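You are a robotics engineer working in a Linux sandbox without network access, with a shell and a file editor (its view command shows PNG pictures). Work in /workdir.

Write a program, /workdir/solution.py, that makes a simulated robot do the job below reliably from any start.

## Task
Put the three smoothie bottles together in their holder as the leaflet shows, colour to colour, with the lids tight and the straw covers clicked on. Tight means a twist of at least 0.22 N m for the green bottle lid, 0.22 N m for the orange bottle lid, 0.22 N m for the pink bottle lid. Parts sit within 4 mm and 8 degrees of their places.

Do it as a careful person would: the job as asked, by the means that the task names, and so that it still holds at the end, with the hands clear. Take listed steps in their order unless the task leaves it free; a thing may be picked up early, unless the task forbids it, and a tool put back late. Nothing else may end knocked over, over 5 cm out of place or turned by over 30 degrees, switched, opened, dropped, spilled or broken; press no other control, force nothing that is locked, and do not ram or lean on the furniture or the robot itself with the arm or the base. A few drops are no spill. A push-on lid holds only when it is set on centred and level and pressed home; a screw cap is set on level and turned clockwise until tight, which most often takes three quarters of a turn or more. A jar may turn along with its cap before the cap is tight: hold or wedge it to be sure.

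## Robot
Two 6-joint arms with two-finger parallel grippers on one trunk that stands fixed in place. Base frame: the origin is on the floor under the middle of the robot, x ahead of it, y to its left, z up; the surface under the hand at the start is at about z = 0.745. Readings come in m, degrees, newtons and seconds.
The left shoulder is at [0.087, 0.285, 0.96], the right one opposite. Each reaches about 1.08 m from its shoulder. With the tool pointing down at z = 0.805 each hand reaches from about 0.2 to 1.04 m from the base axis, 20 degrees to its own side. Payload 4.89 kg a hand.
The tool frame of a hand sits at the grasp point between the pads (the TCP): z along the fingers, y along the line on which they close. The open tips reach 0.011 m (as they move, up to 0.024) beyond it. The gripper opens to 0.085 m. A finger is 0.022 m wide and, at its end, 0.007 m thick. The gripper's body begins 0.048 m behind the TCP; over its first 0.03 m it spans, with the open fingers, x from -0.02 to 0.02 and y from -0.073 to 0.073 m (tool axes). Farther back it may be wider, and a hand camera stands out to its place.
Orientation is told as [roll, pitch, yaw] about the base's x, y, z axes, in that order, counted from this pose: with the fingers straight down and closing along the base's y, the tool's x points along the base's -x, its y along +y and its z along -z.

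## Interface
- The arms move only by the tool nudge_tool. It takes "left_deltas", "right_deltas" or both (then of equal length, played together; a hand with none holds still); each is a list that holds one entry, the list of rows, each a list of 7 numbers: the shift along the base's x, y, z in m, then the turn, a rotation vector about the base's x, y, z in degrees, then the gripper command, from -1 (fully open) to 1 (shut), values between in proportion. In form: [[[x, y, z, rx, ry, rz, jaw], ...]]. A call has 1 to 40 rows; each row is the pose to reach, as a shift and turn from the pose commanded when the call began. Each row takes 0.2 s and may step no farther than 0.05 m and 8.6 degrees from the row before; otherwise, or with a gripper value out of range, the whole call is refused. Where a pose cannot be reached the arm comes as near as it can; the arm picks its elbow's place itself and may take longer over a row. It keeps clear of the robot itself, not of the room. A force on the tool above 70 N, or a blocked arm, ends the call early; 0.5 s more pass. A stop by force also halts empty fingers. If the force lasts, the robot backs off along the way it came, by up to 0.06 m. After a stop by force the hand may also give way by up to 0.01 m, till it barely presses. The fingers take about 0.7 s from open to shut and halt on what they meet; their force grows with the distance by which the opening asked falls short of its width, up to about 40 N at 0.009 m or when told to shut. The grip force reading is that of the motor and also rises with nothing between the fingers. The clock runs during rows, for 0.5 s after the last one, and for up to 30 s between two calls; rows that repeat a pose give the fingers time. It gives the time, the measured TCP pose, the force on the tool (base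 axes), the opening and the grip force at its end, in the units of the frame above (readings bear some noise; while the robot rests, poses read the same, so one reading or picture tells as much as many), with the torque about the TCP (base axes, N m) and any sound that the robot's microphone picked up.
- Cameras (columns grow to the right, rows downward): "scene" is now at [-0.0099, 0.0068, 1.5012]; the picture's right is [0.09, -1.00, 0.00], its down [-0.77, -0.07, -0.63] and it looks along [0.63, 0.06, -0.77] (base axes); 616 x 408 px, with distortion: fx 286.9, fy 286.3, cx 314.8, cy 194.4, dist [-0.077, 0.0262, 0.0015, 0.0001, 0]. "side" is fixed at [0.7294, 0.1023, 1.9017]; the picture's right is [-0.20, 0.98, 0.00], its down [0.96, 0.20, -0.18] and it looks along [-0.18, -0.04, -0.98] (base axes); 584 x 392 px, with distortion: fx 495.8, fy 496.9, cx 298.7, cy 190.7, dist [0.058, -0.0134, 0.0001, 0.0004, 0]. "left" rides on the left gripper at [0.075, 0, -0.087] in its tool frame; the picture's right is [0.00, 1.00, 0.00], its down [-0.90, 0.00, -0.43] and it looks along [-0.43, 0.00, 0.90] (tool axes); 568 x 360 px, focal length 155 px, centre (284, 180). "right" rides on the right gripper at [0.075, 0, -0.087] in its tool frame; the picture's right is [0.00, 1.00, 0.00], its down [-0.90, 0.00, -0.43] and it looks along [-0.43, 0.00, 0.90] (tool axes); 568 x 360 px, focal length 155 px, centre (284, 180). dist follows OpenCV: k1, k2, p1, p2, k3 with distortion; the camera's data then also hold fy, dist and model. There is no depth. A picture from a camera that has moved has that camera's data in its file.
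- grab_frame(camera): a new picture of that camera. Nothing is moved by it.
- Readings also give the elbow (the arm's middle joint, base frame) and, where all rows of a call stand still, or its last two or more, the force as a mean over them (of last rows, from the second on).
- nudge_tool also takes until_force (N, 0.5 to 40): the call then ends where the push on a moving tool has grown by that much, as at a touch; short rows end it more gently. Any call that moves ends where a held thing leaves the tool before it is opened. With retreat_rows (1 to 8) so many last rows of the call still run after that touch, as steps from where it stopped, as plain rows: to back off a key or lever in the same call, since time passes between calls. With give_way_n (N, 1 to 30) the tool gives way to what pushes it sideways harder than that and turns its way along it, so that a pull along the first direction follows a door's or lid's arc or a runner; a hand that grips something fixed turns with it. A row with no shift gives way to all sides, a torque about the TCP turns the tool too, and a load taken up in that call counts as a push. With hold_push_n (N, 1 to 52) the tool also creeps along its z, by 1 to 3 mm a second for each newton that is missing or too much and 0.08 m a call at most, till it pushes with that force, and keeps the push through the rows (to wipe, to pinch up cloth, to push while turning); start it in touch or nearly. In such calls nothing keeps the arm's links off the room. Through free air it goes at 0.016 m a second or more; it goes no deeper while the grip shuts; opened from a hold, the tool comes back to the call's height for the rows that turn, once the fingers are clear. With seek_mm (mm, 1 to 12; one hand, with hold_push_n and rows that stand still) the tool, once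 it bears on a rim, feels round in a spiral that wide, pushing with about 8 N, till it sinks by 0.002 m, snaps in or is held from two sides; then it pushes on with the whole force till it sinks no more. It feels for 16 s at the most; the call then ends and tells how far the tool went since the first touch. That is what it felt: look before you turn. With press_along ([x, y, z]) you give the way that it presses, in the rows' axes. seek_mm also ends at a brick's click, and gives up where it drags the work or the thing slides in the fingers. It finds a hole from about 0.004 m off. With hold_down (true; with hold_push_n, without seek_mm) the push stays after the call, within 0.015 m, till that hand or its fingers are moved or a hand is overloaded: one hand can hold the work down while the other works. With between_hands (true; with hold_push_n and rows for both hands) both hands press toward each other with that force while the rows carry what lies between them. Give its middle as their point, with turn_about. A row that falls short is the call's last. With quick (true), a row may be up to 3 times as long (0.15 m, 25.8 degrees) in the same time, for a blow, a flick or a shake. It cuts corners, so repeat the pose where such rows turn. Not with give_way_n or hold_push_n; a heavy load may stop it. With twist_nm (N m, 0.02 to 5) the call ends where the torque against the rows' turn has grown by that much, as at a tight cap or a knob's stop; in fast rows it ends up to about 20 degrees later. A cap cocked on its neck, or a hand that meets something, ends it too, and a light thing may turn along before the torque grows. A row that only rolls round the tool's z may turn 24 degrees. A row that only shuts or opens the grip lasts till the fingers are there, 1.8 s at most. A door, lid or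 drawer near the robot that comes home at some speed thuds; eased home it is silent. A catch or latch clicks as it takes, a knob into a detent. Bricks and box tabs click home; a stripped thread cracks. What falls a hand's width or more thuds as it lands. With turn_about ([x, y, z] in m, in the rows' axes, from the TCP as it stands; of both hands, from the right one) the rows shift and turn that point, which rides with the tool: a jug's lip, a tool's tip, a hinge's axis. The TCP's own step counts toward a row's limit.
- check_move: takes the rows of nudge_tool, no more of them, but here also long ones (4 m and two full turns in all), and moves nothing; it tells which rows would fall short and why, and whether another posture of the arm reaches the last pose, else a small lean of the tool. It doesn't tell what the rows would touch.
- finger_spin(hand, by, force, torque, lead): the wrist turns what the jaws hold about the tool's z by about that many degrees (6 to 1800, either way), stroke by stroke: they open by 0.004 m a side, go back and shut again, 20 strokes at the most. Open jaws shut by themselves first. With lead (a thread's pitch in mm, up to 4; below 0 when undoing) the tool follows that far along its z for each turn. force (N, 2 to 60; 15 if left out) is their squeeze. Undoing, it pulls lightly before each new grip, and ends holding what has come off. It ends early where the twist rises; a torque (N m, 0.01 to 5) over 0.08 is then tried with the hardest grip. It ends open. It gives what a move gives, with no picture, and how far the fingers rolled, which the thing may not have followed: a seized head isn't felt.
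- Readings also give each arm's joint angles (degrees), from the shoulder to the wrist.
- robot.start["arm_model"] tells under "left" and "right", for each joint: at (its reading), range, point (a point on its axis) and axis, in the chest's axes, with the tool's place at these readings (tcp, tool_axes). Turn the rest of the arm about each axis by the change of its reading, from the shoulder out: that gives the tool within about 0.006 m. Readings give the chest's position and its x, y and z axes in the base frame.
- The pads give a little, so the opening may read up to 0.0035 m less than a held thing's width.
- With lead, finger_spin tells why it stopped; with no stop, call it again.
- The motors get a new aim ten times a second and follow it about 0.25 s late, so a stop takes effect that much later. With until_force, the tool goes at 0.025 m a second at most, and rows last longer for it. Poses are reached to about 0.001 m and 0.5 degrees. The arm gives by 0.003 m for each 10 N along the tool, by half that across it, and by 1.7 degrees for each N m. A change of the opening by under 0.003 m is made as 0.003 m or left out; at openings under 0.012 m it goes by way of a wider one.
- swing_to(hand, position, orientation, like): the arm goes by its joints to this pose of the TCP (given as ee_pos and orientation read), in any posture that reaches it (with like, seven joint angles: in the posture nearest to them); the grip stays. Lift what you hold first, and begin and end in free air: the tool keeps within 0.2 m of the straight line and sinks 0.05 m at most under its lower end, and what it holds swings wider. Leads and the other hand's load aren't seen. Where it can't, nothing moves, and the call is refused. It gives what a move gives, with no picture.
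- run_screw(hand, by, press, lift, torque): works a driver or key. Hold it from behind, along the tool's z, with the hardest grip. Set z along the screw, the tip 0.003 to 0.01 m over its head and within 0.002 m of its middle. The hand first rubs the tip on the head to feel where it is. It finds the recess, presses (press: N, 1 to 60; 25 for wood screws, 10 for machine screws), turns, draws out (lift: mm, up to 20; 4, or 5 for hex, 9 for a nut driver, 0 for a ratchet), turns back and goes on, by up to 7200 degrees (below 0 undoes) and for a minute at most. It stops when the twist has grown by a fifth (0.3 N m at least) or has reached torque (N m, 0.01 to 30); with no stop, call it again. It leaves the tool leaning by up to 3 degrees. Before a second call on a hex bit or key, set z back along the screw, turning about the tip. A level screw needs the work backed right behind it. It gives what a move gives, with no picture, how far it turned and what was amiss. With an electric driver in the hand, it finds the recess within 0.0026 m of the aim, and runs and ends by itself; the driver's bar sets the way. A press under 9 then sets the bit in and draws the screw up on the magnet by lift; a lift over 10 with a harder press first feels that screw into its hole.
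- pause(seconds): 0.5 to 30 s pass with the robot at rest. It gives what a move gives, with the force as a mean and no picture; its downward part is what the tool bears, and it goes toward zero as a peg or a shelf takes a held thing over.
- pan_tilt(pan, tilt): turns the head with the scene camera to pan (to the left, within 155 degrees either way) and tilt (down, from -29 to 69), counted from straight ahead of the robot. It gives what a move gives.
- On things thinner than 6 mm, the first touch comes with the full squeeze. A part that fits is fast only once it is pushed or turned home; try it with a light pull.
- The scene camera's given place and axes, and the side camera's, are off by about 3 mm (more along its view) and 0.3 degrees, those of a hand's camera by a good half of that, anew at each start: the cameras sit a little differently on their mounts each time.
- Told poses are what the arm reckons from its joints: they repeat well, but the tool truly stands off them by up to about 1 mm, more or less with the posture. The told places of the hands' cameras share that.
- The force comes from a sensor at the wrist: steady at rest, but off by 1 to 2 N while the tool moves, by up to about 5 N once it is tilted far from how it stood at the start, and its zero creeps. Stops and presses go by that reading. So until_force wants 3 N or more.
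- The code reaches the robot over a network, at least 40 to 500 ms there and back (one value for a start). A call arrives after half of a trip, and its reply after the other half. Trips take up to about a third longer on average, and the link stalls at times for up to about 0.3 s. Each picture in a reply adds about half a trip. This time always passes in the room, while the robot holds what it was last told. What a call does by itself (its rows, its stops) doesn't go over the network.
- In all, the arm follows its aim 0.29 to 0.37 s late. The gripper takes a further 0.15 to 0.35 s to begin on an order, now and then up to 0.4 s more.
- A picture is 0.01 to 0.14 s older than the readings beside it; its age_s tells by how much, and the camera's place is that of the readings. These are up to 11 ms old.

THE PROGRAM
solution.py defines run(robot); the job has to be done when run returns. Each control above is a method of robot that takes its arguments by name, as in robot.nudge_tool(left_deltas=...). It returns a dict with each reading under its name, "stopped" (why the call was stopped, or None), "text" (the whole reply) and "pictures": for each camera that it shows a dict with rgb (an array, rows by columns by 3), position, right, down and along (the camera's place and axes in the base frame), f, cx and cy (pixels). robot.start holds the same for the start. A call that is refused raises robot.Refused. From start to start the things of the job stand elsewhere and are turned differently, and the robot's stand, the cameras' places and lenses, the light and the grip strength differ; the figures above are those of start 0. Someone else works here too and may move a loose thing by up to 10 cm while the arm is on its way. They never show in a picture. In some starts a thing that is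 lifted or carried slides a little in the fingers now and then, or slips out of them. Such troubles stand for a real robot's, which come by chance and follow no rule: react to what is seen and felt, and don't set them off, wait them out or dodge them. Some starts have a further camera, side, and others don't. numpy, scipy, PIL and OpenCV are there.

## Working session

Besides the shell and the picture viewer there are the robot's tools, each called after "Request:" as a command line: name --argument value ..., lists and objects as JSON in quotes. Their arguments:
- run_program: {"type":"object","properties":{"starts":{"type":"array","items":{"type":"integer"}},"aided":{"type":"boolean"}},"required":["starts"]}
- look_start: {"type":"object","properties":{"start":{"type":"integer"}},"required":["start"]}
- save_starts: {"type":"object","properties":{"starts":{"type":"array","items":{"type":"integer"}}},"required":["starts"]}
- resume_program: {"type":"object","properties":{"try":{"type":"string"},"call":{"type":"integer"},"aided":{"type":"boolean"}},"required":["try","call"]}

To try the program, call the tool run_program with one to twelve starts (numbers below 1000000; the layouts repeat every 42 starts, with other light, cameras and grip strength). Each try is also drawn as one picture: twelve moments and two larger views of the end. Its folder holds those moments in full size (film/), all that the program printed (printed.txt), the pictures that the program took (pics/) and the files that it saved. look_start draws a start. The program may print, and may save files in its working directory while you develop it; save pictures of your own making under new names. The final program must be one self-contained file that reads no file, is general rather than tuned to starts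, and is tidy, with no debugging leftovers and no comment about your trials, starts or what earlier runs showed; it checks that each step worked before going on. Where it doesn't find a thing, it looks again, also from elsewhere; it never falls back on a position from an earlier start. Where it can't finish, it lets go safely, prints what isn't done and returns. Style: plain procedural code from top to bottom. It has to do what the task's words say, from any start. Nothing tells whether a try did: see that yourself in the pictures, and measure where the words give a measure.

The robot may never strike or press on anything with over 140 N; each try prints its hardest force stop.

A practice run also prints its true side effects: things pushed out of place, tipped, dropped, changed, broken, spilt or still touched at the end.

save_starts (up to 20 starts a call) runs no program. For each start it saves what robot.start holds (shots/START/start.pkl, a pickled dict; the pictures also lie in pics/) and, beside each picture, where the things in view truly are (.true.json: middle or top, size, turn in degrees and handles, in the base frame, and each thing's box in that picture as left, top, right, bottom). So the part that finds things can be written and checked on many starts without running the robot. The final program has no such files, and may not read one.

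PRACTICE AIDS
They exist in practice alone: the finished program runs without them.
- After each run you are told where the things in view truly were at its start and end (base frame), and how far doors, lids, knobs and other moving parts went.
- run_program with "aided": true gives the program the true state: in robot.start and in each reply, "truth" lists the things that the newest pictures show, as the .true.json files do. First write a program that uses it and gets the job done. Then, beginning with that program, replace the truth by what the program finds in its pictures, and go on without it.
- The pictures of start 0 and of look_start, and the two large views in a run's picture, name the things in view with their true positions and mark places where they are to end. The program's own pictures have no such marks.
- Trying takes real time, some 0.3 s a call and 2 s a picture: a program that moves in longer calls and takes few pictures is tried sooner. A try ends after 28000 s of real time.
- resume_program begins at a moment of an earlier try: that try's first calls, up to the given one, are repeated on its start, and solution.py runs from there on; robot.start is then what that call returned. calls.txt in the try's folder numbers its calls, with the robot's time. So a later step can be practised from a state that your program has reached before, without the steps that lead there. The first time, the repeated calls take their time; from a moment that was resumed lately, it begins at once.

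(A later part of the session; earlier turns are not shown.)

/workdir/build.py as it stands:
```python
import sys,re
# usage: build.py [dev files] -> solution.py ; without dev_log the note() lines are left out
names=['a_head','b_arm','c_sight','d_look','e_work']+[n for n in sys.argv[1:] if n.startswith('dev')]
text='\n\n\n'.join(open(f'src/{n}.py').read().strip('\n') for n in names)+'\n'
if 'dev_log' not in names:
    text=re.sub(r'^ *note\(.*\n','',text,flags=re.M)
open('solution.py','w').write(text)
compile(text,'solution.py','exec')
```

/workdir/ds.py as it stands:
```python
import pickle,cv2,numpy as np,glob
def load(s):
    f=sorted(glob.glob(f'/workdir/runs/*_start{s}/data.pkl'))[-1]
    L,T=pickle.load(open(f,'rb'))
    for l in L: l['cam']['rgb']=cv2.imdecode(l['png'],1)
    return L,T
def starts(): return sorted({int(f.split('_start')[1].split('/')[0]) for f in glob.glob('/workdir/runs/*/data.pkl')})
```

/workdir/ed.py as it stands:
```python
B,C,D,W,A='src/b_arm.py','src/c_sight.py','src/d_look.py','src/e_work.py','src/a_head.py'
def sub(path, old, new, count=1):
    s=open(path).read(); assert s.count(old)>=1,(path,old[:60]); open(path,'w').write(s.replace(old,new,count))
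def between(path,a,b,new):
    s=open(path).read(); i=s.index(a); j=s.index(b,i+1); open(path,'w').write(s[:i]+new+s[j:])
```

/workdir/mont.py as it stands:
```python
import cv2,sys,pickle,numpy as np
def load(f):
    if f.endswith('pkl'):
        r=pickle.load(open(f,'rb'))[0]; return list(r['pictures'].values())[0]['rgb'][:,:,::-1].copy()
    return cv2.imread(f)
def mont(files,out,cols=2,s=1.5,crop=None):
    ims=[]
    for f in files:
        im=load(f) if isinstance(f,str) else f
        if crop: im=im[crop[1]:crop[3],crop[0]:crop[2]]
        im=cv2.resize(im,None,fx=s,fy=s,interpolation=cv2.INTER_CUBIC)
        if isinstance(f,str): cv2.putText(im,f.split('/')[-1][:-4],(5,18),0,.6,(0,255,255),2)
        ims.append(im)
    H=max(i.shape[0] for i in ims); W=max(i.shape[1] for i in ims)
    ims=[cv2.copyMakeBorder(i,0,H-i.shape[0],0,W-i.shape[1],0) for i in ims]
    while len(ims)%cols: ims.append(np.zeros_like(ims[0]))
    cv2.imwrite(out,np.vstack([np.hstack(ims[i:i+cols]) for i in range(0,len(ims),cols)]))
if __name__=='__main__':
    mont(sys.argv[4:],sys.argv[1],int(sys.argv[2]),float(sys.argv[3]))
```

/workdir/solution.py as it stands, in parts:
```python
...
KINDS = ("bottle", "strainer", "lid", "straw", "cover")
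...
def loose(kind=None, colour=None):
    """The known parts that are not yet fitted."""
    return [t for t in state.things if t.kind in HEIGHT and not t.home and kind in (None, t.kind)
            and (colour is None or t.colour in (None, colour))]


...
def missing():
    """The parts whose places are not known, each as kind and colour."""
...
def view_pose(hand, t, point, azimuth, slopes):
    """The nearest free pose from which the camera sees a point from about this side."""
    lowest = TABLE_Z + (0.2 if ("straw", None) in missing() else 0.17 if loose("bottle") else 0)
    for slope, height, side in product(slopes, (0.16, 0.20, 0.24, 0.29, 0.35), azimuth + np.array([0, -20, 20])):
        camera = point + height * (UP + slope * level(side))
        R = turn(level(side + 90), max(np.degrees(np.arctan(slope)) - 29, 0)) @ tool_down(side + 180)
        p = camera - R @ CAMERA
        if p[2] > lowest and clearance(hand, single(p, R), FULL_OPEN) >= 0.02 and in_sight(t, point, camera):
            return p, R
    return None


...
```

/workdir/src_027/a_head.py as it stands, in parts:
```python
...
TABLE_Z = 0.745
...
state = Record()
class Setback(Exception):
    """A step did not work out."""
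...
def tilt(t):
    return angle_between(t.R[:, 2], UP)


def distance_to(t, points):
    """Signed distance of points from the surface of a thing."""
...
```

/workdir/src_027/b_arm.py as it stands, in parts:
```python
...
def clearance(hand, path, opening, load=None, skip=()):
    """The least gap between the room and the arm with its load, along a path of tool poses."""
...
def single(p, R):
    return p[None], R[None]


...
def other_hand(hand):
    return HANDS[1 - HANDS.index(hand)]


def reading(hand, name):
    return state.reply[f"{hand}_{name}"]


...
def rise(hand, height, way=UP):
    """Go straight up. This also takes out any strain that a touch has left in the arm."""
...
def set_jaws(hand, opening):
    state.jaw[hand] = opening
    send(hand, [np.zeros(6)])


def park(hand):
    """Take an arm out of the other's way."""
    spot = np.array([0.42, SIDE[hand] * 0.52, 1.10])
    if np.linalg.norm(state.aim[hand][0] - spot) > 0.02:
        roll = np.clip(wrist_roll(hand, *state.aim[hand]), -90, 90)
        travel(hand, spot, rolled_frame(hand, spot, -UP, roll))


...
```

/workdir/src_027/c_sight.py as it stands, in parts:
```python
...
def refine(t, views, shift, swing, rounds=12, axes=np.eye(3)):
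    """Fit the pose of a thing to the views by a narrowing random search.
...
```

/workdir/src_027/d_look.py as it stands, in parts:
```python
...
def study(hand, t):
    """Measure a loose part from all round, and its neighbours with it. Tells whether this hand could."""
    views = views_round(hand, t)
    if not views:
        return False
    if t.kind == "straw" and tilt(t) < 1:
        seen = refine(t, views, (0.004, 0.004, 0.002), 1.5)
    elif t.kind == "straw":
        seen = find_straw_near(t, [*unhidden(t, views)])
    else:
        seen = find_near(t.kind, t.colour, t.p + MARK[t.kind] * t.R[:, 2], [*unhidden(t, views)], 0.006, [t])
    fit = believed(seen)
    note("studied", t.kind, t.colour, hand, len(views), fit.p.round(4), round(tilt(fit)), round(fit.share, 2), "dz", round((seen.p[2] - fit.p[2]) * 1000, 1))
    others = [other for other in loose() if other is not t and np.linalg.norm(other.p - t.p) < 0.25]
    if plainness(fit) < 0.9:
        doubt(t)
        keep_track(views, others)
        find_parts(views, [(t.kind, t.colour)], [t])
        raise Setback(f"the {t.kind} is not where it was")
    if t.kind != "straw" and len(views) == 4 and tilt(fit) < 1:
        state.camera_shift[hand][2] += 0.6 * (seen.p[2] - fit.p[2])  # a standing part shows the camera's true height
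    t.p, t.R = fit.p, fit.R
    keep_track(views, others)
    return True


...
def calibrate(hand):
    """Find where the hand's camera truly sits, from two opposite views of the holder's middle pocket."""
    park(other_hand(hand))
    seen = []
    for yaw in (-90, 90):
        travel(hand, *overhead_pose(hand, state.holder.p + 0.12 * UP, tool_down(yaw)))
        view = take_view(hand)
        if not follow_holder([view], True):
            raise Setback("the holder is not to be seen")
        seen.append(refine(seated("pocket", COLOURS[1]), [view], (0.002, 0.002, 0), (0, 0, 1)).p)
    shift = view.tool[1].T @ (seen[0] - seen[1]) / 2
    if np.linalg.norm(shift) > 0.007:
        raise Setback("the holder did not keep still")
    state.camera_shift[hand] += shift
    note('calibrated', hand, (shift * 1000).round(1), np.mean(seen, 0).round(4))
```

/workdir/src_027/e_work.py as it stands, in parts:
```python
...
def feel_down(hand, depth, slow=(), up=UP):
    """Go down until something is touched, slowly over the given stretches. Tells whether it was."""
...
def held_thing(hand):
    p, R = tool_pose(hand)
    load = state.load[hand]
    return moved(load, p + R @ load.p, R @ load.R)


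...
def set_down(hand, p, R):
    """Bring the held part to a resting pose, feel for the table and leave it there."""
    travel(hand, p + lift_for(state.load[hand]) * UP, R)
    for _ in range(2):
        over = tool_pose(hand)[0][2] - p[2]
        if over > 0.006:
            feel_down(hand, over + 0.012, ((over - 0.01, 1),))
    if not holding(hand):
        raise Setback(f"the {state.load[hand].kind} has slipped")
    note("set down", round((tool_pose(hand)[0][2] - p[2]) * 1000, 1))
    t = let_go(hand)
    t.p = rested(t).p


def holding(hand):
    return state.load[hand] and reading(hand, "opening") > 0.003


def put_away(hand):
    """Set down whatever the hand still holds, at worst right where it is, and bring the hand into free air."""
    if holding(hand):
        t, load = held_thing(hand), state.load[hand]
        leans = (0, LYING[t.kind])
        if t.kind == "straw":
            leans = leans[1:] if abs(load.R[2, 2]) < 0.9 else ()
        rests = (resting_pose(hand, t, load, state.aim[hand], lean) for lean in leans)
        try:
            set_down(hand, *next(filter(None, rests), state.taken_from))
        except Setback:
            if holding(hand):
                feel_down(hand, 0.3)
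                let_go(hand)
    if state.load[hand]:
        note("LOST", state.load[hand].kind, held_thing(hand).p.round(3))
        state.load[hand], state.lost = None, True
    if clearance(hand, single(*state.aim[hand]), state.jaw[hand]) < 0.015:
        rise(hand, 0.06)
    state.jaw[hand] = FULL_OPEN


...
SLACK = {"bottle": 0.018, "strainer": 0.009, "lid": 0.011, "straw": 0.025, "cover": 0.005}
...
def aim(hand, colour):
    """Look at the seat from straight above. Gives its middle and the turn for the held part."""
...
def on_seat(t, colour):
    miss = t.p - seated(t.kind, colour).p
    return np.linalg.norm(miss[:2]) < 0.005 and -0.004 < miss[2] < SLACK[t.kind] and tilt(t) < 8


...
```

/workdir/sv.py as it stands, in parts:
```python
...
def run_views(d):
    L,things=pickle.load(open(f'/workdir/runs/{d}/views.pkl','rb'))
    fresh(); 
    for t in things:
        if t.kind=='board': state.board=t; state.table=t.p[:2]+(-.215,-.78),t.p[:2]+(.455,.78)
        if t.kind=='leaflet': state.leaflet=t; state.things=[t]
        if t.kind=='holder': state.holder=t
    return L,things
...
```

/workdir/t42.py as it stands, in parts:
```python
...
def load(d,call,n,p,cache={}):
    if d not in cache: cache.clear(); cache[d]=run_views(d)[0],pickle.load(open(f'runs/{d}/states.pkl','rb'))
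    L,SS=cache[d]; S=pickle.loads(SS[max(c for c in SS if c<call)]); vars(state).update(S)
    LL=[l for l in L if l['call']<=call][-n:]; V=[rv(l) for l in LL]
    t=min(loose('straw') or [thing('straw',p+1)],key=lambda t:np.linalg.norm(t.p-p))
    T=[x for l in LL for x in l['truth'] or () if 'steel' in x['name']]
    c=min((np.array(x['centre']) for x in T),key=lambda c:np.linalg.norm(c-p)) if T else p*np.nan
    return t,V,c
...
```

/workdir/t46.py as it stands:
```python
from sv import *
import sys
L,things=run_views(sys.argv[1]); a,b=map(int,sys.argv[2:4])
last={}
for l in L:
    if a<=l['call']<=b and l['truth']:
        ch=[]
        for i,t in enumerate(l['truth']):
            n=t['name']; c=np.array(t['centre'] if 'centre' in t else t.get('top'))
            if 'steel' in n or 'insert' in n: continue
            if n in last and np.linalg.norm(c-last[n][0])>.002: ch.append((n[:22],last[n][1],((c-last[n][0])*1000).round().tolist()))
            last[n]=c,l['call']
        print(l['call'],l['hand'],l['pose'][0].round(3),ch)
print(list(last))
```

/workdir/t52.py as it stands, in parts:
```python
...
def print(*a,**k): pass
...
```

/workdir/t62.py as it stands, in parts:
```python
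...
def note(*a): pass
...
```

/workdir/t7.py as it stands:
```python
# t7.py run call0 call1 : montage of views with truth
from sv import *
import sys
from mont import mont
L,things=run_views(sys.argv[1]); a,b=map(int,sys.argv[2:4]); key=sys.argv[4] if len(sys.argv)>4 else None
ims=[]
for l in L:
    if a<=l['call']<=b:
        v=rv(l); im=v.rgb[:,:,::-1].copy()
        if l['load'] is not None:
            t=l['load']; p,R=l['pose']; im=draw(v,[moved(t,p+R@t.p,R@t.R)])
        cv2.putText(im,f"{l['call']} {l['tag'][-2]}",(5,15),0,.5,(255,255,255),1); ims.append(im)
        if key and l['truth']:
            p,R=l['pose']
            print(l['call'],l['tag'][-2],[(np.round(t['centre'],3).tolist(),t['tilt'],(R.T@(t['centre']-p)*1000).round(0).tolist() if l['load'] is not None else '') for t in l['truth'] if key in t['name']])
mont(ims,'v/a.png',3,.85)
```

```bash
cd /workdir && python - <<'E'
exec(open('/workdir/ed.py').read())
sub(D,'''    """Find where the hand's camera truly sits, from two opposite views of the holder's middle pocket."""
    park(other_hand(hand))
    seen = []
''','''    """Find where the hand's camera truly sits, from two opposite views of the holder.

    The middle pocket shows how far it is off sideways, and the holder's apparent size how far in height.
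    """
    park(other_hand(hand))
    seen, heights = [], []
''')
sub(D,'''(0.002, 0.002, 0), (0, 0, 1)).p)
    shift = view''','''(0.002, 0.002, 0), (0, 0, 1)).p)
        heights.append(refine(state.holder, [view], (0.003, 0.003, 0.005), (0, 0, 1), 14).p[2])
    shift = view''')
sub(D,'''    state.camera_shift[hand] += shift
''','''    shift[2] = np.clip(np.mean(heights) - state.holder.p[2] - 0.001, -0.008, 0.008)
    state.camera_shift[hand] += shift
''')
sub(D,'''    if t.kind != "straw" and len(views) == 4 and tilt(fit) < 1:''','''    if t.kind != "straw" and len(views) == 4 and tilt(fit) < 1 and distance_to(state.holder, fit.p) > 0.022:''')
sub(W,'''-0.004 < miss[2] < SLACK''','''-0.007 < miss[2] < SLACK''')
sub(W,'''def holding(hand):
    return state.load[hand] and reading(hand, "opening") > 0.003
''','''def holding(hand):
    """Whether something is still between the fingers, once they have had the time to shut."""
    if state.load[hand]:
        set_jaws(hand, 0)
    return state.load[hand] and reading(hand, "opening") > 0.003
''')
sub(W,'''            feel_down(hand, over + 0.012, ((over - 0.01, 1),))
    if not holding(hand):
        raise Setback(f"the {state.load[hand].kind} has slipped")
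''','''            feel_down(hand, over + 0.012, ((over - 0.01, 1),))
            if not holding(hand):
                raise Setback(f"the {state.load[hand].kind} has slipped")
''')
sub(W,'''    if state.load[hand]:
        note("LOST", state.load[hand].kind, held_thing(hand).p.round(3))
        state.load[hand], state.lost = None, True
    if clearance(hand, single(*state.aim[hand]), state.jaw[hand]) < 0.015:
        rise(hand, 0.06)
''','''    if state.load[hand]:
        note("LOST", state.load[hand].kind, held_thing(hand).p.round(3))
        state.load[hand], state.lost = None, True
        rise(hand, np.clip(TABLE_Z + 0.22 - state.aim[hand][0][2], 0, 0.12))
    if clearance(hand, single(*state.aim[hand]), state.jaw[hand]) < 0.015:
        rise(hand, 0.06)
''')
E
grep -v "holder \[\|  text\|studied\|at seat" runs/027_start157/log.txt | awk '$2>1100 && $2<1330' | cut -c1-160; echo; grep "in hand cover\|slid\|gripped cover\|before grasp cover" runs/027_start153/log.txt | cut -c1-120; echo; grep -v "stops so far: 1, the hardest at 70 N'\]" runs/027_start146/log.txt | awk '$2>1080 && $2<1130 || $2>1770 && $2<1830' | cut -c1-220
```

```text
 544 1100.2 aim straw [ 0.5722 -0.1668  0.8925] 0.68 [-0.7 -0.4  0. ] -0.0
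 545 1102.3 RELEASE straw [ 0.647 -0.155  1.021] 0
 547 1105.3 SETBACK advance straw pink the right arm was stopped on its way | None
 547 1105.3 > advance straw pink
 547 1105.3 LOST straw [ 0.647 -0.155  1.022]
 573 1150.7 found straw None [ 0.696 -0.142  0.792] 68 0.57 candidates
 573 1150.7 > advance straw pink
 583 1183.7 before grasp straw [-0.2  1.2  0. ] 0.62 lean 9 0.024
 586 1190.1 gripped straw 0.0075 33.4 [-0.3, 0.6, 1.0]
 590 1195.0 aim straw [ 0.5723 -0.1673  0.8925] 0.26 [-1.5 -1.   0. ] -0.3
 596 1201.7 aim straw [ 0.5738 -0.1676  0.8925] 0.27 [ 0.5 -1.4  0. ] -0.4
 602 1208.6 aim straw [ 0.5736 -0.168   0.8925] 0.26 [ 0.5 -1.9  0. ] -0.1
 606 1212.9 SETBACK advance straw pink the seat for the straw is not to be seen | None
 606 1212.9 > advance straw pink
 608 1220.8 set down 0.3
 621 1246.0 before grasp straw [-1.5  0.5  0. ] 0.64 lean 9 0.024
 624 1252.8 gripped straw 0.0081 33.8 [-0.4, 0.3, 1.2]
 628 1257.9 aim straw [ 0.574  -0.1678  0.8925] 0.27 [ 0.4 -1.7  0. ] -0.5
 634 1264.5 aim straw [ 0.5736 -0.1679  0.8925] 0.27 [ 0.3 -1.5  0. ] -0.4
 640 1271.5 aim straw [ 0.5733 -0.1658  0.8925] 0.28 [-0.3  0.6  0. ] -0.4
 644 1275.8 SETBACK advance straw pink the seat for the straw is not to be seen | None
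 644 1275.8 > advance straw green
 646 1284.2 set down 0.4
 659 1310.3 before grasp straw [-0.6  0.8  0. ] 0.67 lean 0 0.024
 662 1317.2 gripped straw 0.0075 33.5 [-0.8, 0.5, 1.6]
 666 1326.9 set down -2.5

 610 1138.8 before grasp cover [-0.7  0.1  0. ] 0.97 lean 15 0.043
 613 1144.7 gripped cover 0.0265 43.9 [0.7, -0.5, -0.2]
 630 1177.3 before grasp cover [0.9 0.6 0. ] 0.94 lean 30 0.043
 633 1183.3 gripped cover 0.0267 43.8 [1.7, 0.3, 2.0]
 650 1213.1 before grasp cover [-0.6  0.   0. ] 0.96 lean 0 0.043
 653 1219.4 gripped cover 0.0267 43.5 [1.0, -0.6, -0.1]
 657 1225.2 in hand cover 0.1 1.6 0.82
 698 1295.3 before grasp cover [0.7 0.2 0. ] 0.43 lean 0 0.043
 701 1300.8 gripped cover 0.0265 43.5 [0.5, -0.1, -0.1]
 716 1327.0 before grasp cover [-0.5 -0.5  0. ] 0.9 lean 38 0.043
 719 1332.5 gripped cover 0.0265 44.1 [0.6, -1.2, -1.3]
 736 1363.0 before grasp cover [ 0.7 -0.   0. ] 0.96 lean 0 0.043
 739 1369.5 gripped cover 0.0265 43.9 [0.9, -1.2, -0.1]
 743 1375.1 in hand cover 6.5 18.8 0.7
 743 1375.1 SETBACK advance cover orange the cover has slid in the fingers | None
 758 1401.0 before grasp cover [ 0.8 -0.1  0. ] 0.96 lean 0 0.043
 761 1406.9 gripped cover 0.0265 43.7 [0.7, -1.1, -0.3]
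 765 1412.4 in hand cover 6.3 19.2 0.67
 765 1412.4 SETBACK advance cover orange the cover has slid in the fingers | None
 780 1438.5 before grasp cover [ 0.5 -0.   0. ] 0.95 lean 0 0.043
 783 1443.9 gripped cover 0.0265 44.2 [0.8, -1.3, 0.0]
 787 1449.6 in hand cover 6.5 18.2 0.76
 787 1449.6 SETBACK advance cover orange the cover has slid in the fingers | None
 802 1476.0 before grasp cover [0.3 1.2 0. ] 0.94 lean 38 0.043
 805 1481.5 gripped cover 0.0265 43.7 [-0.1, -1.6, -1.9]
 822 1511.9 before grasp cover [ 0.4 -0.2  0. ] 0.97 lean 0 0.043
 825 1517.4 gripped cover 0.026 43.8 [1.0, -1.2, -0.4]
 829 1522.9 in hand cover 0.1 0.1 0.75
 851 1560.8 before grasp cover [ 0.  -0.3  0. ] 0.96 lean 0 0.043
 854 1567.1 gripped cover 0.0267 43.4 [0.8, -0.9, -0.3]
 858 1572.6 in hand cover 0.3 6.1 0.63

 502 1082.8 gripped strainer 0.0424 42.1 [-0.4, -0.1, 0.6]
 506 1090.7 in hand strainer 0.1 0.9 0.65
 506 1090.7 holder [0.4 3.5 0. ] -1.6 0.25
 506 1090.7 aim strainer [0.4279 0.0198 0.886 ] 0.69 [1.1 2.4 0. ] 0.5
 508 1092.8 in hand strainer 0.1 1.6 0.59
 510 1097.2 lowered strainer (0, 0) True 6.4 [-0.6, 0.2, 1.4]
 514 1101.0 at seat flange 1 [ 3. -1.  0.] 0.0 0.84
 514 1101.0 > advance lid green
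 523 1123.9 studied lid green right 4 [ 0.3298 -0.313   0.7678] 137 0.06 dz 0.4
 523 1123.9 found lid green [ 0.413 -0.271  0.775] 0 0.55 candidates
 523 1123.9 SETBACK advance lid green the lid is not where it was | None
 523 1123.9 > advance lid green
 840 1776.4 lowered cover (1.5, 0) True 0.8 [-0.3, 1.3, -0.3]
 841 1776.4   text ['heard: snap']
 841 1779.2 press 20 0 0.9204 [-1.4, -1.9, 18.3] [-0.41, -0.06, 0.03]
 845 1784.8 > advance cover orange
 848 1789.1   text ['heard: thud']
 853 1799.4 studied cover orange right 4 [ 0.3699 -0.1278  0.7705] 90 0.85 dz 0.4
 854 1802.9 SETBACK advance cover orange the right arm fell short of a pose | None
 854 1802.9 > advance cover orange
 855 1804.4 SETBACK advance cover orange the right arm fell short of a pose | None
 855 1804.4 > advance cover orange
 864 1817.4 studied cover orange right 4 [ 0.3702 -0.1276  0.7704] 90 0.78 dz 0.6
 864 1817.4 gone lid pink [ 0.335 -0.071  0.771] 0.09
 865 1817.4   text ['stops so far: 1, the hardest at 70 N', 'stopped in row 17 (right hand): the force on the tool passed its limit at 70 N (the readings are from after the stop); the commanded pose is now the measured o
 865 1823.7 SETBACK advance cover orange the right arm was stopped on its way | stopped in row 17 (right hand): the force on the tool passed its limit at 70 N (the readings are from after the stop); the commanded pose is
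 865 1823.7 > advance cover orange
```

```bash
cd /workdir && python t46.py 027_start146 560 880 | cut -c1-260 | awk '/\(/' | grep -v "straw cover'" | cut -c1-230 | tail -12; python t7.py 027_start146 843 868; sed -n 846,868p runs/027_start146/calls.txt | tr '\n' ';'
```

```text
585 right [0.492 0.059 0.947] [('orange bottle lid', 582, [138.0, 257.0, 164.0])]
587 right [0.429 0.021 0.954] [('orange bottle lid', 585, [-63.0, -38.0, 7.0])]
617 left [0.616 0.064 0.984] [('green smoothie bottle', 587, [3.0, 1.0, 0.0]), ('green bottle lid', 587, [3.0, 1.0, 0.0]), ('orange bottle lid', 587, [-1.0, 0.0, -53.0])]
851 right [ 0.37  -0.141  0.844] [('pink smoothie bottle', 849, [-1.0, -2.0, -1.0]), ('pink bottle lid', 849, [6.0, 10.0, -1.0])]
864 right [ 0.371 -0.115  0.844] [('pink smoothie bottle', 862, [-1.0, -2.0, 0.0])]
846 1789.1 s nudge_tool;847 1789.2 s grab_frame;848 1792.7 s nudge_tool;849 1792.8 s grab_frame;850 1796.3 s nudge_tool;851 1796.5 s grab_frame;852 1799.4 s nudge_tool;853 1799.5 s grab_frame;854 1802.9 s nudge_tool;855 1804.4 s nudge_tool;856 1805.8 s nudge_tool;857 1807.1 s nudge_tool;858 1807.3 s grab_frame;859 1810.2 s nudge_tool;860 1810.3 s grab_frame;861 1813.8 s nudge_tool;862 1813.9 s grab_frame;863 1817.4 s nudge_tool;864 1817.5 s grab_frame;865 1823.7 s nudge_tool;866 1827.0 s nudge_tool;867 1828.6 s nudge_tool;868 1828.7 s grab_frame;
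```

View /workdir/v/a.png

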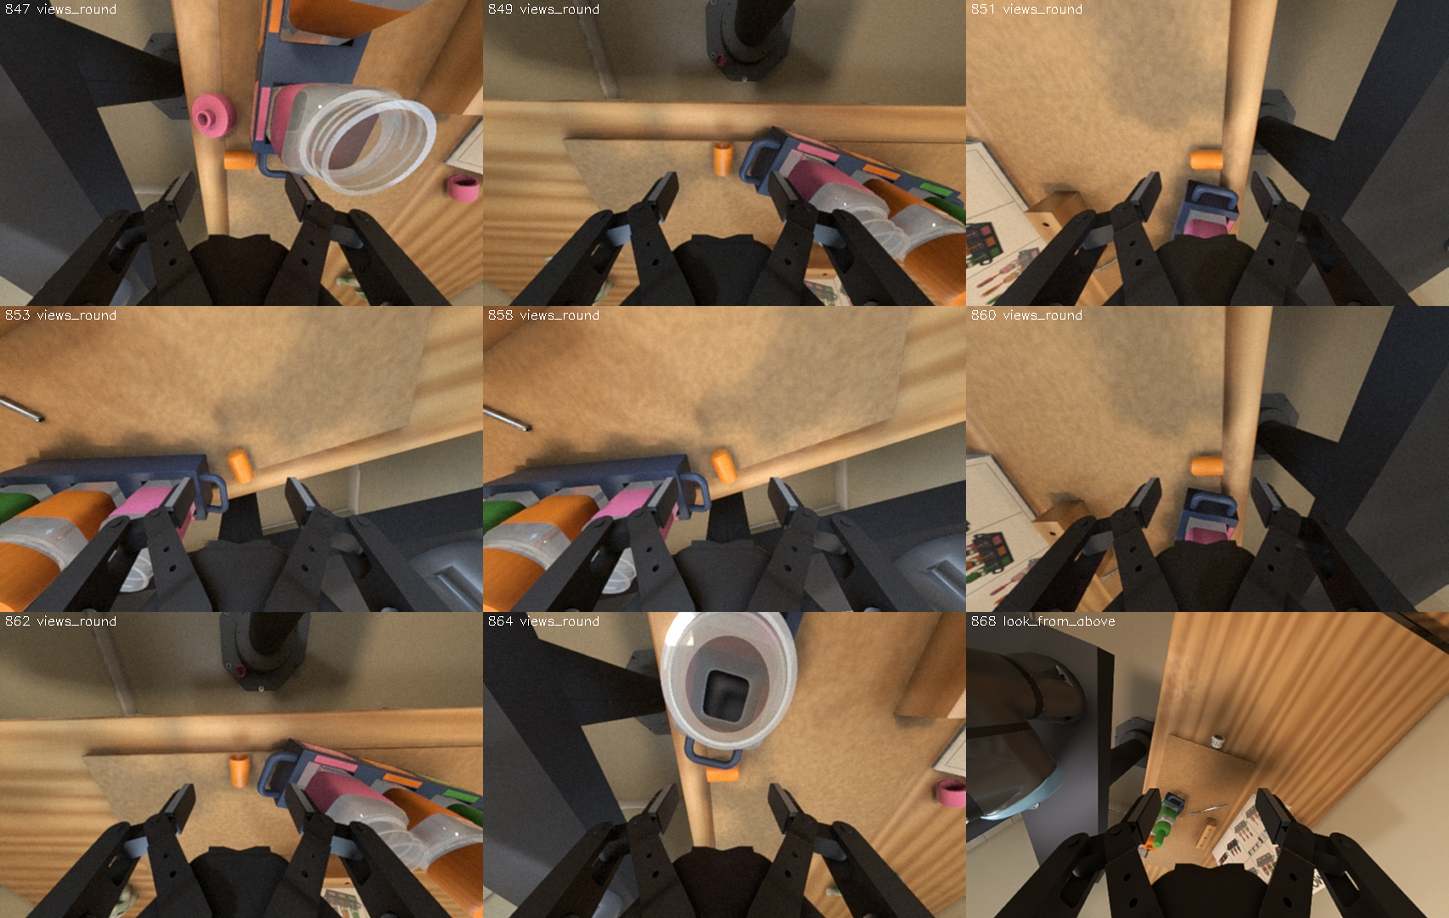

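```bash
cd /workdir && python - <<'E'
from sv import *
L,_=run_views('027_start146')
for l in L:
    if l['call']>440:
        g=[(np.round(t['centre'],3).tolist(),t['tilt']) for t in l['truth'] if 'pink bottle lid' in t['name']]
        if g and (l['call']>835 or l['call']%10==0): print(l['call'],l['hand'],l['pose'][0].round(3),g)
S=pickle.load(open('runs/027_start146/states.pkl','rb'))
st=pickle.loads(S[845])
for t in st['things']: print(t.kind,t.colour,t.home,t.p.round(3))
E
```

```text
470 left [0.436 0.355 0.845] [([0.335, -0.069, 0.772], 23)]
540 right [0.504 0.111 0.937] [([0.335, -0.069, 0.772], 23)]
570 right [ 0.364 -0.188  0.848] [([0.335, -0.069, 0.772], 23)]
650 right [ 0.629 -0.06   1.1  ] [([0.335, -0.069, 0.772], 23)]
680 left [0.598 0.028 0.984] [([0.335, -0.069, 0.772], 23)]
690 left [0.607 0.019 0.923] [([0.335, -0.069, 0.772], 23)]
700 left [0.63  0.459 1.1  ] [([0.335, -0.069, 0.772], 23)]
720 left [0.42  0.028 0.995] [([0.335, -0.069, 0.772], 23)]
740 right [0.503 0.036 0.954] [([0.335, -0.069, 0.772], 23)]
760 left [0.629 0.077 0.971] [([0.335, -0.069, 0.772], 23)]
780 right [ 0.63 -0.34  1.1 ] [([0.335, -0.069, 0.772], 23)]
800 right [ 0.478 -0.232  0.844] [([0.335, -0.069, 0.772], 23)]
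820 right [ 0.496 -0.232  0.852] [([0.335, -0.069, 0.772], 23)]
847 right [ 0.37  -0.115  0.843] [([0.335, -0.069, 0.772], 23)]
849 right [ 0.357 -0.128  0.844] [([0.126, -0.134, 0.065], 146)]
851 right [ 0.37  -0.141  0.844] [([0.132, -0.124, 0.064], 180)]
853 right [ 0.382 -0.133  0.844] [([0.132, -0.124, 0.064], 180)]
858 right [ 0.382 -0.132  0.844] [([0.132, -0.124, 0.064], 180)]
860 right [ 0.37  -0.141  0.843] [([0.132, -0.124, 0.064], 180)]
862 right [ 0.357 -0.127  0.844] [([0.132, -0.124, 0.064], 180)]
864 right [ 0.371 -0.115  0.844] [([0.132, -0.124, 0.064], 180)]
868 left [0.46  0.459 1.1  ] [([0.132, -0.124, 0.064], 180)]
870 left [0.63  0.459 1.1  ] [([0.132, -0.124, 0.064], 180)]
872 left [0.63  0.178 1.1  ] [([0.132, -0.124, 0.064], 180)]
874 left [0.46  0.179 1.1  ] [([0.132, -0.124, 0.064], 180)]
877 right [ 0.46  -0.421  1.1  ] [([0.132, -0.124, 0.064], 180)]
879 right [ 0.63  -0.421  1.1  ] [([0.132, -0.124, 0.064], 180)]
881 right [ 0.63 -0.14  1.1 ] [([0.132, -0.124, 0.064], 180)]
883 right [ 0.46  -0.142  1.1  ] [([0.132, -0.124, 0.064], 180)]
885 right [ 0.372 -0.164  0.845] [([0.132, -0.124, 0.064], 180)]
887 right [ 0.358 -0.129  0.845] [([0.132, -0.124, 0.064], 180)]
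889 right [ 0.372 -0.142  0.845] [([0.132, -0.124, 0.064], 180)]
891 right [ 0.384 -0.128  0.846] [([0.132, -0.124, 0.064], 180)]
893 right [ 0.37  -0.128  0.822] [([0.132, -0.124, 0.064], 180)]
897 right [ 0.37  -0.127  0.788] [([0.132, -0.124, 0.064], 180)]
904 left [0.459 0.378 1.1  ] [([0.132, -0.124, 0.064], 180)]
906 left [0.63  0.379 1.1  ] [([0.132, -0.124, 0.064], 180)]
908 left [0.63  0.099 1.1  ] [([0.132, -0.124, 0.064], 180)]
910 left [0.46  0.099 1.1  ] [([0.132, -0.124, 0.064], 180)]
913 right [ 0.459 -0.341  1.1  ] [([0.132, -0.124, 0.064], 180)]
915 right [ 0.63  -0.341  1.099] [([0.132, -0.124, 0.064], 180)]
917 right [ 0.63  -0.061  1.1  ] [([0.132, -0.124, 0.064], 180)]
919 right [ 0.46  -0.062  1.1  ] [([0.132, -0.124, 0.064], 180)]
922 left [0.407 0.036 0.993] [([0.132, -0.124, 0.064], 180)]
924 left [0.39  0.037 0.994] [([0.132, -0.124, 0.064], 180)]
926 left [0.39  0.056 0.994] [([0.132, -0.124, 0.064], 180)]
928 left [0.408 0.055 0.994] [([0.132, -0.124, 0.064], 180)]
931 right [ 0.46  -0.205  0.844] [([0.132, -0.124, 0.064], 180)]
933 right [ 0.449 -0.218  0.844] [([0.132, -0.124, 0.064], 180)]
935 right [ 0.463 -0.231  0.844] [([0.132, -0.124, 0.064], 180)]
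937 right [ 0.474 -0.221  0.844] [([0.132, -0.124, 0.064], 180)]
939 right [ 0.462 -0.227  0.821] [([0.132, -0.124, 0.064], 180)]
943 right [ 0.463 -0.227  0.787] [([0.132, -0.124, 0.064], 180)]
951 right [ 0.474 -0.212  0.852] [([0.132, -0.124, 0.064], 180)]
953 right [ 0.456 -0.212  0.852] [([0.132, -0.124, 0.064], 180)]
955 right [ 0.456 -0.23   0.852] [([0.132, -0.124, 0.064], 180)]
957 right [ 0.474 -0.231  0.852] [([0.132, -0.124, 0.064], 180)]
959 right [ 0.465 -0.221  0.834] [([0.132, -0.124, 0.064], 180)]
963 right [ 0.465 -0.22   0.8  ] [([0.132, -0.124, 0.064], 180)]
966 right [0.472 0.061 0.977] [([0.132, -0.124, 0.064], 180)]
robot None None [0. 0. 0.]
holder ('lid', 'lid', 'pocket') None [0.429 0.022 0.782]
board None None [0.505 0.019 0.751]
wall None None [ 0.46  -0.861  1.   ]
wall None None [1.16  0.019 1.   ]
leaflet None None [0.809 0.061 0.878]
stand None None [0.607 0.019 0.78 ]
cover orange None [ 0.37  -0.129  0.771]
cover pink None [ 0.747 -0.188  0.766]
lid pink None [ 0.335 -0.071  0.771]
strainer None None [0.503 0.43  0.766]
bottle green green [0.434 0.107 0.824]
bottle orange orange [0.429 0.022 0.824]
strainer None green [0.434 0.107 0.879]
strainer None orange [0.429 0.022 0.879]
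lid green green [0.434 0.107 0.892]
lid orange orange [0.429 0.022 0.892]
straw None orange [0.429 0.022 0.85 ]
straw None green [0.434 0.107 0.85 ]
straw None None [0.606 0.02  0.841]
cover green green [0.434 0.107 0.921]
```

```bash
cd /workdir && python - <<'E'
exec(open('/workdir/ed.py').read())
sub(D,'''    lowest = TABLE_Z + (0.2 if ("straw", None) in missing() else 0.17 if loose("bottle") else 0)
''','''    unseen = any(kind in ("bottle", "straw") for kind, _ in missing())
    lowest = TABLE_Z + (0.2 if unseen else 0.17 if loose("bottle") else 0)
''')
E
cat > src/dev_short.py <<'E'
KINDS_ALL=KINDS
_assemble=assemble
def assemble(last,trouble):
    if last=='bottle': _assemble(last,trouble)
def make_room(kind): pass
E
python build.py && cp solution.py v/final_check.py && awk 'length>120{print FILENAME": "FNR": "length}' solution.py; wc solution.py; python - <<'E'
import ast,re,collections
s=open('/workdir/solution.py').read(); T=ast.parse(s)
names=collections.Counter(n.id for n in ast.walk(T) if isinstance(n,ast.Name) and isinstance(n.ctx,ast.Load))
for n in T.body:
    if isinstance(n,(ast.FunctionDef,ast.ClassDef)) and not names[n.name]: print('unused',n.name)
    if isinstance(n,ast.Assign):
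        for t in ast.walk(n.targets[0]):
            if isinstance(t,ast.Name) and not names[t.id]: print('unused',t.id)
    if isinstance(n,(ast.Import,ast.ImportFrom)):
        for a in n.names:
            if not names[a.asname or a.name]: print('unused import',a.name)
for f in ast.walk(T):
    if isinstance(f,ast.FunctionDef):
        L={n.id for n in ast.walk(f) if isinstance(n,ast.Name) and isinstance(n.ctx,ast.Load)}
        S={n.id for n in ast.walk(f) if isinstance(n,ast.Name) and isinstance(n.ctx,ast.Store)}|{a.arg for a in f.args.args}
        if S-L-{'_'}: print(f.name,S-L-{'_'})
at=collections.Counter((n.attr,type(n.ctx).__name__) for n in ast.walk(T) if isinstance(n,ast.Attribute))
print([a for a,c in at if c=='Store' and (a,'Load') not in at])
print(re.findall(r'.*(?:note\(|truth|open\(|pickle).*',s))
E
python build.py dev_short dev_log
```

```text
 1902 11641 86216 solution.py
unused run
[]
[]
```

Request:
run_program --starts '[146,159]' --aided true

```text
start 146: the program ran to its end; ended at 267 s after 127 calls; force stops 0; side effects: none; picture: runs/028_start146/film.png
truly, at the start (base frame, m): green smoothie bottle middle [0.373, 0.175, 0.819], turned -91.0 degrees; strainer insert middle [0.504, 0.431, 0.764], turned 39.0 degrees; steel straw middle [0.606, 0.075, 0.841], turned -90.0 degrees; orange smoothie bottle middle [0.577, 0.301, 0.819], turned 99.0 degrees; strainer insert middle [0.348, 0.386, 0.772], turned -102.0 degrees; steel straw middle [0.606, 0.02, 0.841], turned -90.0 degrees; pink smoothie bottle middle [0.749, 0.358, 0.772], turned 86.0 degrees; strainer insert middle [0.428, 0.346, 0.772], turned -26.0 degrees; steel straw middle [0.606, -0.035, 0.841], turned -90.0 degrees; green bottle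 lid middle [0.35, -0.313, 0.775], turned 135.0 degrees; green straw cover middle [0.492, -0.237, 0.77], turned 147.0 degrees; orange bottle lid middle [0.354, -0.198, 0.775], turned 0.0 degrees; orange straw cover middle [0.37, -0.132, 0.77], turned 69.0 degrees; pink bottle lid middle [0.335, -0.069, 0.772], turned 151.0 degrees; pink straw cover middle [0.749, -0.189, 0.759], turned 34.0 degrees; cork board middle [0.506, 0.02, 0.773], turned -90.0 degrees
truly, at the end (base frame, m): green smoothie bottle middle [0.462, 0.105, 0.824], turned 91.0 degrees; strainer insert middle [0.504, 0.431, 0.764], turned 39.0 degrees; steel straw middle [0.606, 0.075, 0.841], turned -90.0 degrees; orange smoothie bottle middle [0.462, 0.019, 0.824], turned 179.0 degrees; strainer insert middle [0.348, 0.386, 0.772], turned -102.0 degrees; steel straw middle [0.606, 0.02, 0.841], turned -90.0 degrees; pink smoothie bottle middle [0.461, -0.065, 0.824], turned 1.0 degrees; strainer insert middle [0.428, 0.346, 0.772], turned -26.0 degrees; steel straw middle [0.606, -0.035, 0.841], turned -90.0 degrees; green bottle lid middle [0.35, -0.313, 0.775], turned 135.0 degrees; green straw cover middle [0.489, -0.236, 0.77], turned 160.0 degrees; orange bottle lid middle [0.354, -0.198, 0.775], turned 0.0 degrees; orange straw cover middle [0.37, -0.128, 0.77], turned 90.0 degrees; pink bottle lid middle [0.335, -0.069, 0.772], turned 151.0 degrees; pink straw cover middle [0.749, -0.189, 0.759], turned 34.0 degrees
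Not done: the strainer at the green pocket.
Not done: the strainer at the orange pocket.
Not done: the strainer at the pink pocket.
Not done: the lid at the green pocket.
Not done: the lid at the orange pocket.
Not done: the lid at the pink pocket.
Not done: the straw at the green pocket.
Not done: the straw at the orange pocket.
Not done: the straw at the pink pocket.
Not done: the cover at the green pocket.
Not done: the cover at the orange pocket.
Not done: the cover at the pink pocket.
fitted 3 setbacks 0  cpu 58

start 159: the program ran to its end; ended at 315 s after 152 calls; force stops 0; side effects: none; picture: runs/028_start159/film.png
truly, at the start (base frame, m): green smoothie bottle middle [0.653, -0.046, 0.819], turned -88.0 degrees; strainer insert middle [0.587, 0.345, 0.772], turned 66.0 degrees; steel straw middle [0.706, 0.025, 0.841], turned -90.0 degrees; orange smoothie bottle middle [0.681, 0.218, 0.819], turned 122.0 degrees; strainer insert middle [0.415, 0.282, 0.764], turned 75.0 degrees; steel straw middle [0.706, -0.03, 0.841], turned -90.0 degrees; pink smoothie bottle middle [0.663, 0.42, 0.772], turned -160.0 degrees; strainer insert middle [0.509, 0.301, 0.772], turned 5.0 degrees; steel straw middle [0.706, -0.085, 0.841], turned -90.0 degrees; green bottle lid middle [0.491, -0.431, 0.769], turned -172.0 degrees; green straw cover middle [0.484, -0.306, 0.771], turned 94.0 degrees; orange bottle lid middle [0.424, -0.098, 0.769], turned -62.0 degrees; orange straw cover middle [0.672, -0.171, 0.771], turned 73.0 degrees; pink bottle lid middle [0.649, -0.264, 0.775], turned 81.0 degrees; pink straw cover middle [0.757, -0.209, 0.77], turned -105.0 degrees; bottle holder middle [0.561, -0.03, 0.784], turned -90.0 degrees
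truly, at the end (base frame, m): green smoothie bottle middle [0.561, 0.055, 0.824], turned 89.0 degrees; strainer insert middle [0.587, 0.345, 0.772], turned 66.0 degrees; steel straw middle [0.706, 0.025, 0.841], turned -90.0 degrees; orange smoothie bottle middle [0.561, -0.03, 0.824], turned -179.0 degrees; strainer insert middle [0.415, 0.282, 0.764], turned 75.0 degrees; steel straw middle [0.706, -0.03, 0.841], turned -90.0 degrees; pink smoothie bottle middle [0.56, -0.115, 0.824], turned 1.0 degrees; strainer insert middle [0.509, 0.301, 0.772], turned 5.0 degrees; steel straw middle [0.706, -0.085, 0.841], turned -90.0 degrees; green bottle lid middle [0.491, -0.431, 0.769], turned -172.0 degrees; green straw cover middle [0.484, -0.306, 0.771], turned 94.0 degrees; orange bottle lid middle [0.424, -0.098, 0.769], turned -62.0 degrees; orange straw cover middle [0.672, -0.171, 0.771], turned 73.0 degrees; pink bottle lid middle [0.649, -0.264, 0.775], turned 81.0 degrees; pink straw cover middle [0.757, -0.209, 0.77], turned -105.0 degrees
Not done: the strainer at the green pocket.
Not done: the strainer at the orange pocket.
Not done: the strainer at the pink pocket.
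Not done: the lid at the green pocket.
Not done: the lid at the orange pocket.
Not done: the lid at the pink pocket.
Not done: the straw at the green pocket.
Not done: the straw at the orange pocket.
Not done: the straw at the pink pocket.
Not done: the cover at the green pocket.
Not done: the cover at the orange pocket.
Not done: the cover at the pink pocket.
fitted 3 setbacks 0  cpu 66
```

```bash
cd /workdir; for s in 146 159; do grep "calibrated\|studied\|lowered\|at seat\|set down" runs/028_start$s/log.txt | cut -c1-110; done; grep -h "hemmed\|no room" runs/027*/log.txt | cut -c1-90 | head -5; cat t39.py | head -30
```

```text
  24   68.4 calibrated right [ 0.9  1.4 -4.1] [0.4606 0.0206 0.807 ]
  30   84.8 calibrated left [-0.2 -0.9  4.9] [0.4607 0.0197 0.807 ]
  38   98.3 studied bottle green left 4 [0.373  0.1746 0.819 ] 0 0.41 dz 1.5
  51  125.2 lowered bottle (0, 0) True 0.0 [-0.3, 0.0, 0.8]
  55  129.4 at seat neck 1 [0.2 0.1 0. ] 0.0 0.56
  63  145.2 studied bottle orange left 4 [0.5773 0.3006 0.819 ] 0 0.47 dz -0.1
  76  170.7 lowered bottle (0, 0) True -0.0 [-0.1, -0.2, 0.5]
  80  175.1 at seat neck 1 [ 0.9 -0.1  0. ] 0.0 0.57
  88  190.4 studied bottle pink left 4 [0.7504 0.357  0.7725] 90 0.5 dz -0.5
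  98  211.9 set down 2.2
 109  232.0 studied bottle pink left 4 [0.6445 0.4571 0.807 ] 0 0.45 dz 0.8
 122  257.9 lowered bottle (0, 0) True 0.3 [0.0, 0.0, 0.5]
 126  262.1 at seat neck 1 [ 0.2 -0.3  0. ] 0.0 0.56
  24   65.9 calibrated right [-0.7  0.3  1.1] [ 0.5619 -0.0304  0.807 ]
  30   82.4 calibrated left [-0.5 -1.   2. ] [ 0.5607 -0.0297  0.807 ]
  39  102.2 studied bottle green right 4 [ 0.6541 -0.0464  0.819 ] 0 0.4 dz -0.2
  49  125.7 set down 0.5
  61  149.3 studied bottle green left 4 [0.6833 0.1112 0.819 ] 0 0.38 dz 0.7
  75  176.9 lowered bottle (0, 0) True 0.1 [-0.7, 0.0, 0.4]
  79  181.6 at seat neck 1 [-1.9 -0.5  0. ] 0.0 0.56
  87  197.0 studied bottle orange left 4 [0.6803 0.2188 0.819 ] 0 0.46 dz 0.2
 100  220.6 lowered bottle (0, 0) True 1.0 [-0.5, -1.0, 0.3]
 104  224.7 at seat neck 1 [-0.6  0.4  0. ] 0.0 0.58
 112  238.4 studied bottle pink left 4 [0.6622 0.4212 0.773 ] 89 0.45 dz -1.0
 122  260.9 set down 2.4
 133  280.1 studied bottle pink left 4 [0.6638 0.4316 0.807 ] 0 0.45 dz 0.1
 147  306.4 lowered bottle (0, 0) True 0.1 [0.0, 0.0, 0.1]
 151  310.6 at seat neck 1 [ 0.3 -1.1  0. ] 0.0 0.57
 376  755.6 hemmed in cover orange
 391  790.0 SETBACK next_step there is no room to take the cover | None
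 983 1944.4 SETBACK advance cover pink there is no room to take the cover | None
 988 1960.8 SETBACK advance cover pink there is no room to take the cover | None
 993 1974.5 SETBACK advance cover pink there is no room to take the cover | None
# offline planner test on all layouts, random headings: t6.py seed starts...
import os; os.environ['OMP_NUM_THREADS']='1'; os.environ['OPENBLAS_NUM_THREADS']='1'
import sys,time,collections; from tab import truth
for n in ('a_head','b_arm','c_sight','d_look','e_work'): exec(compile(open(f'/workdir/src/{n}.py').read(),n,'exec'))
def note(*a):
    if a[0] in('SETBACK','hemmed in'): out.append(' '.join(map(str,a[:-2] if a[0]=='SETBACK' else a)))
def kind_of(n): return 'cover' if 'cover' in n else 'lid' if 'lid' in n else 'bottle' if 'smoothie' in n else 'strainer' if 'insert' in n else 'straw' if 'steel' in n else None
def follow(hand,path,**k): state.aim[hand]=path[0][-1],path[1][-1]; return False
def tool_pose(hand): return state.aim[hand]
def take_view(hand): return 1
def rise(hand,h,w=UP): state.aim[hand]=state.aim[hand][0]+h*w,state.aim[hand][1]
def set_jaws(hand,o): state.jaw[hand]=o
def reading(hand,n): return state.load[hand].width if state.load[hand] else 0
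def study(hand,t): return bool(views_round(hand,t))
def take(hand,t,g):
    roomy=clearance(hand,stretch(hand,(g.hover+.1*UP,g.R),(g.hover,g.R),.01),FULL_OPEN)>.008 and way_to(hand,g.hover,g.R)
    state.jaw[hand]=FULL_OPEN if roomy else g.opening; travel(hand,g.hover,g.R); forget(t); state.load[hand]=g.load; state.jaw[hand]=0; state.aim[hand]=g.p+lift_for(t)*UP,g.R; state.taken_from=g.p,g.R; out.append('%d/%.0f'%(angle_between(g.load.R[:,2],-UP),free_fall(g.load)*1000)) if t.kind=='straw' and tilt(t)>8 else 0
def set_down(hand,p,R):
    travel(hand,p+.025*UP,R); state.aim[hand]=p,R; w=state.load[hand].width; t=let_go(hand); b=believed(t); t.p,t.R=b.p,b.R; steps[t.uid]+='S' if tilt(t)<8 else 'R' if w==WIDTH[t.kind] or w==.034 else 'E'
def aim(hand,colour):
    l=state.load[hand]; R=seat_turn(hand,l,colour); pt=at_height(seated(l.kind,colour).p,TABLE_Z+ENTRY[l.kind]); travel(hand,*overhead_pose(hand,pt,frame(-UP,R@l.R[1]))); return pt,R
def lower_in(hand,pt,R):
    l=state.load[hand]; travel(hand,*holding_pose(l,pt+(HEIGHT[l.kind]/2+.034)*UP,R)); state.aim[hand]=holding_pose(l,at_height(pt,TABLE_Z+SEAT[l.kind]+free_fall(l)),R)
def finish(hand,colour,m,turned=0): t=let_go(hand); mark_fitted(t,colour); steps[t.uid]+='F'
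def search_again(*a): raise Setback('search')

rng=np.random.default_rng(int(sys.argv[1])); mode=sys.argv[3]; ok=0; N=int(sys.argv[2])
for n in range(N):
    T=truth(rng.integers(42)); H=at_height(np.mean([t['centre'] for t in T if 'steel' in t['name']],0)-[.145,0,0],0)
    state.aim={h:(np.array([.42,SIDE[h]*.52,1.1]),TOOL_DOWN) for h in HANDS}; state.load={h:None for h in HANDS}; state.jaw={h:FULL_OPEN for h in HANDS}
```

```bash
cd /workdir && python build.py && cp solution.py solution_029.py && cp -r src src_029 && grep -c "note(\|truth\|dev_" solution.py
```

```text
0
```

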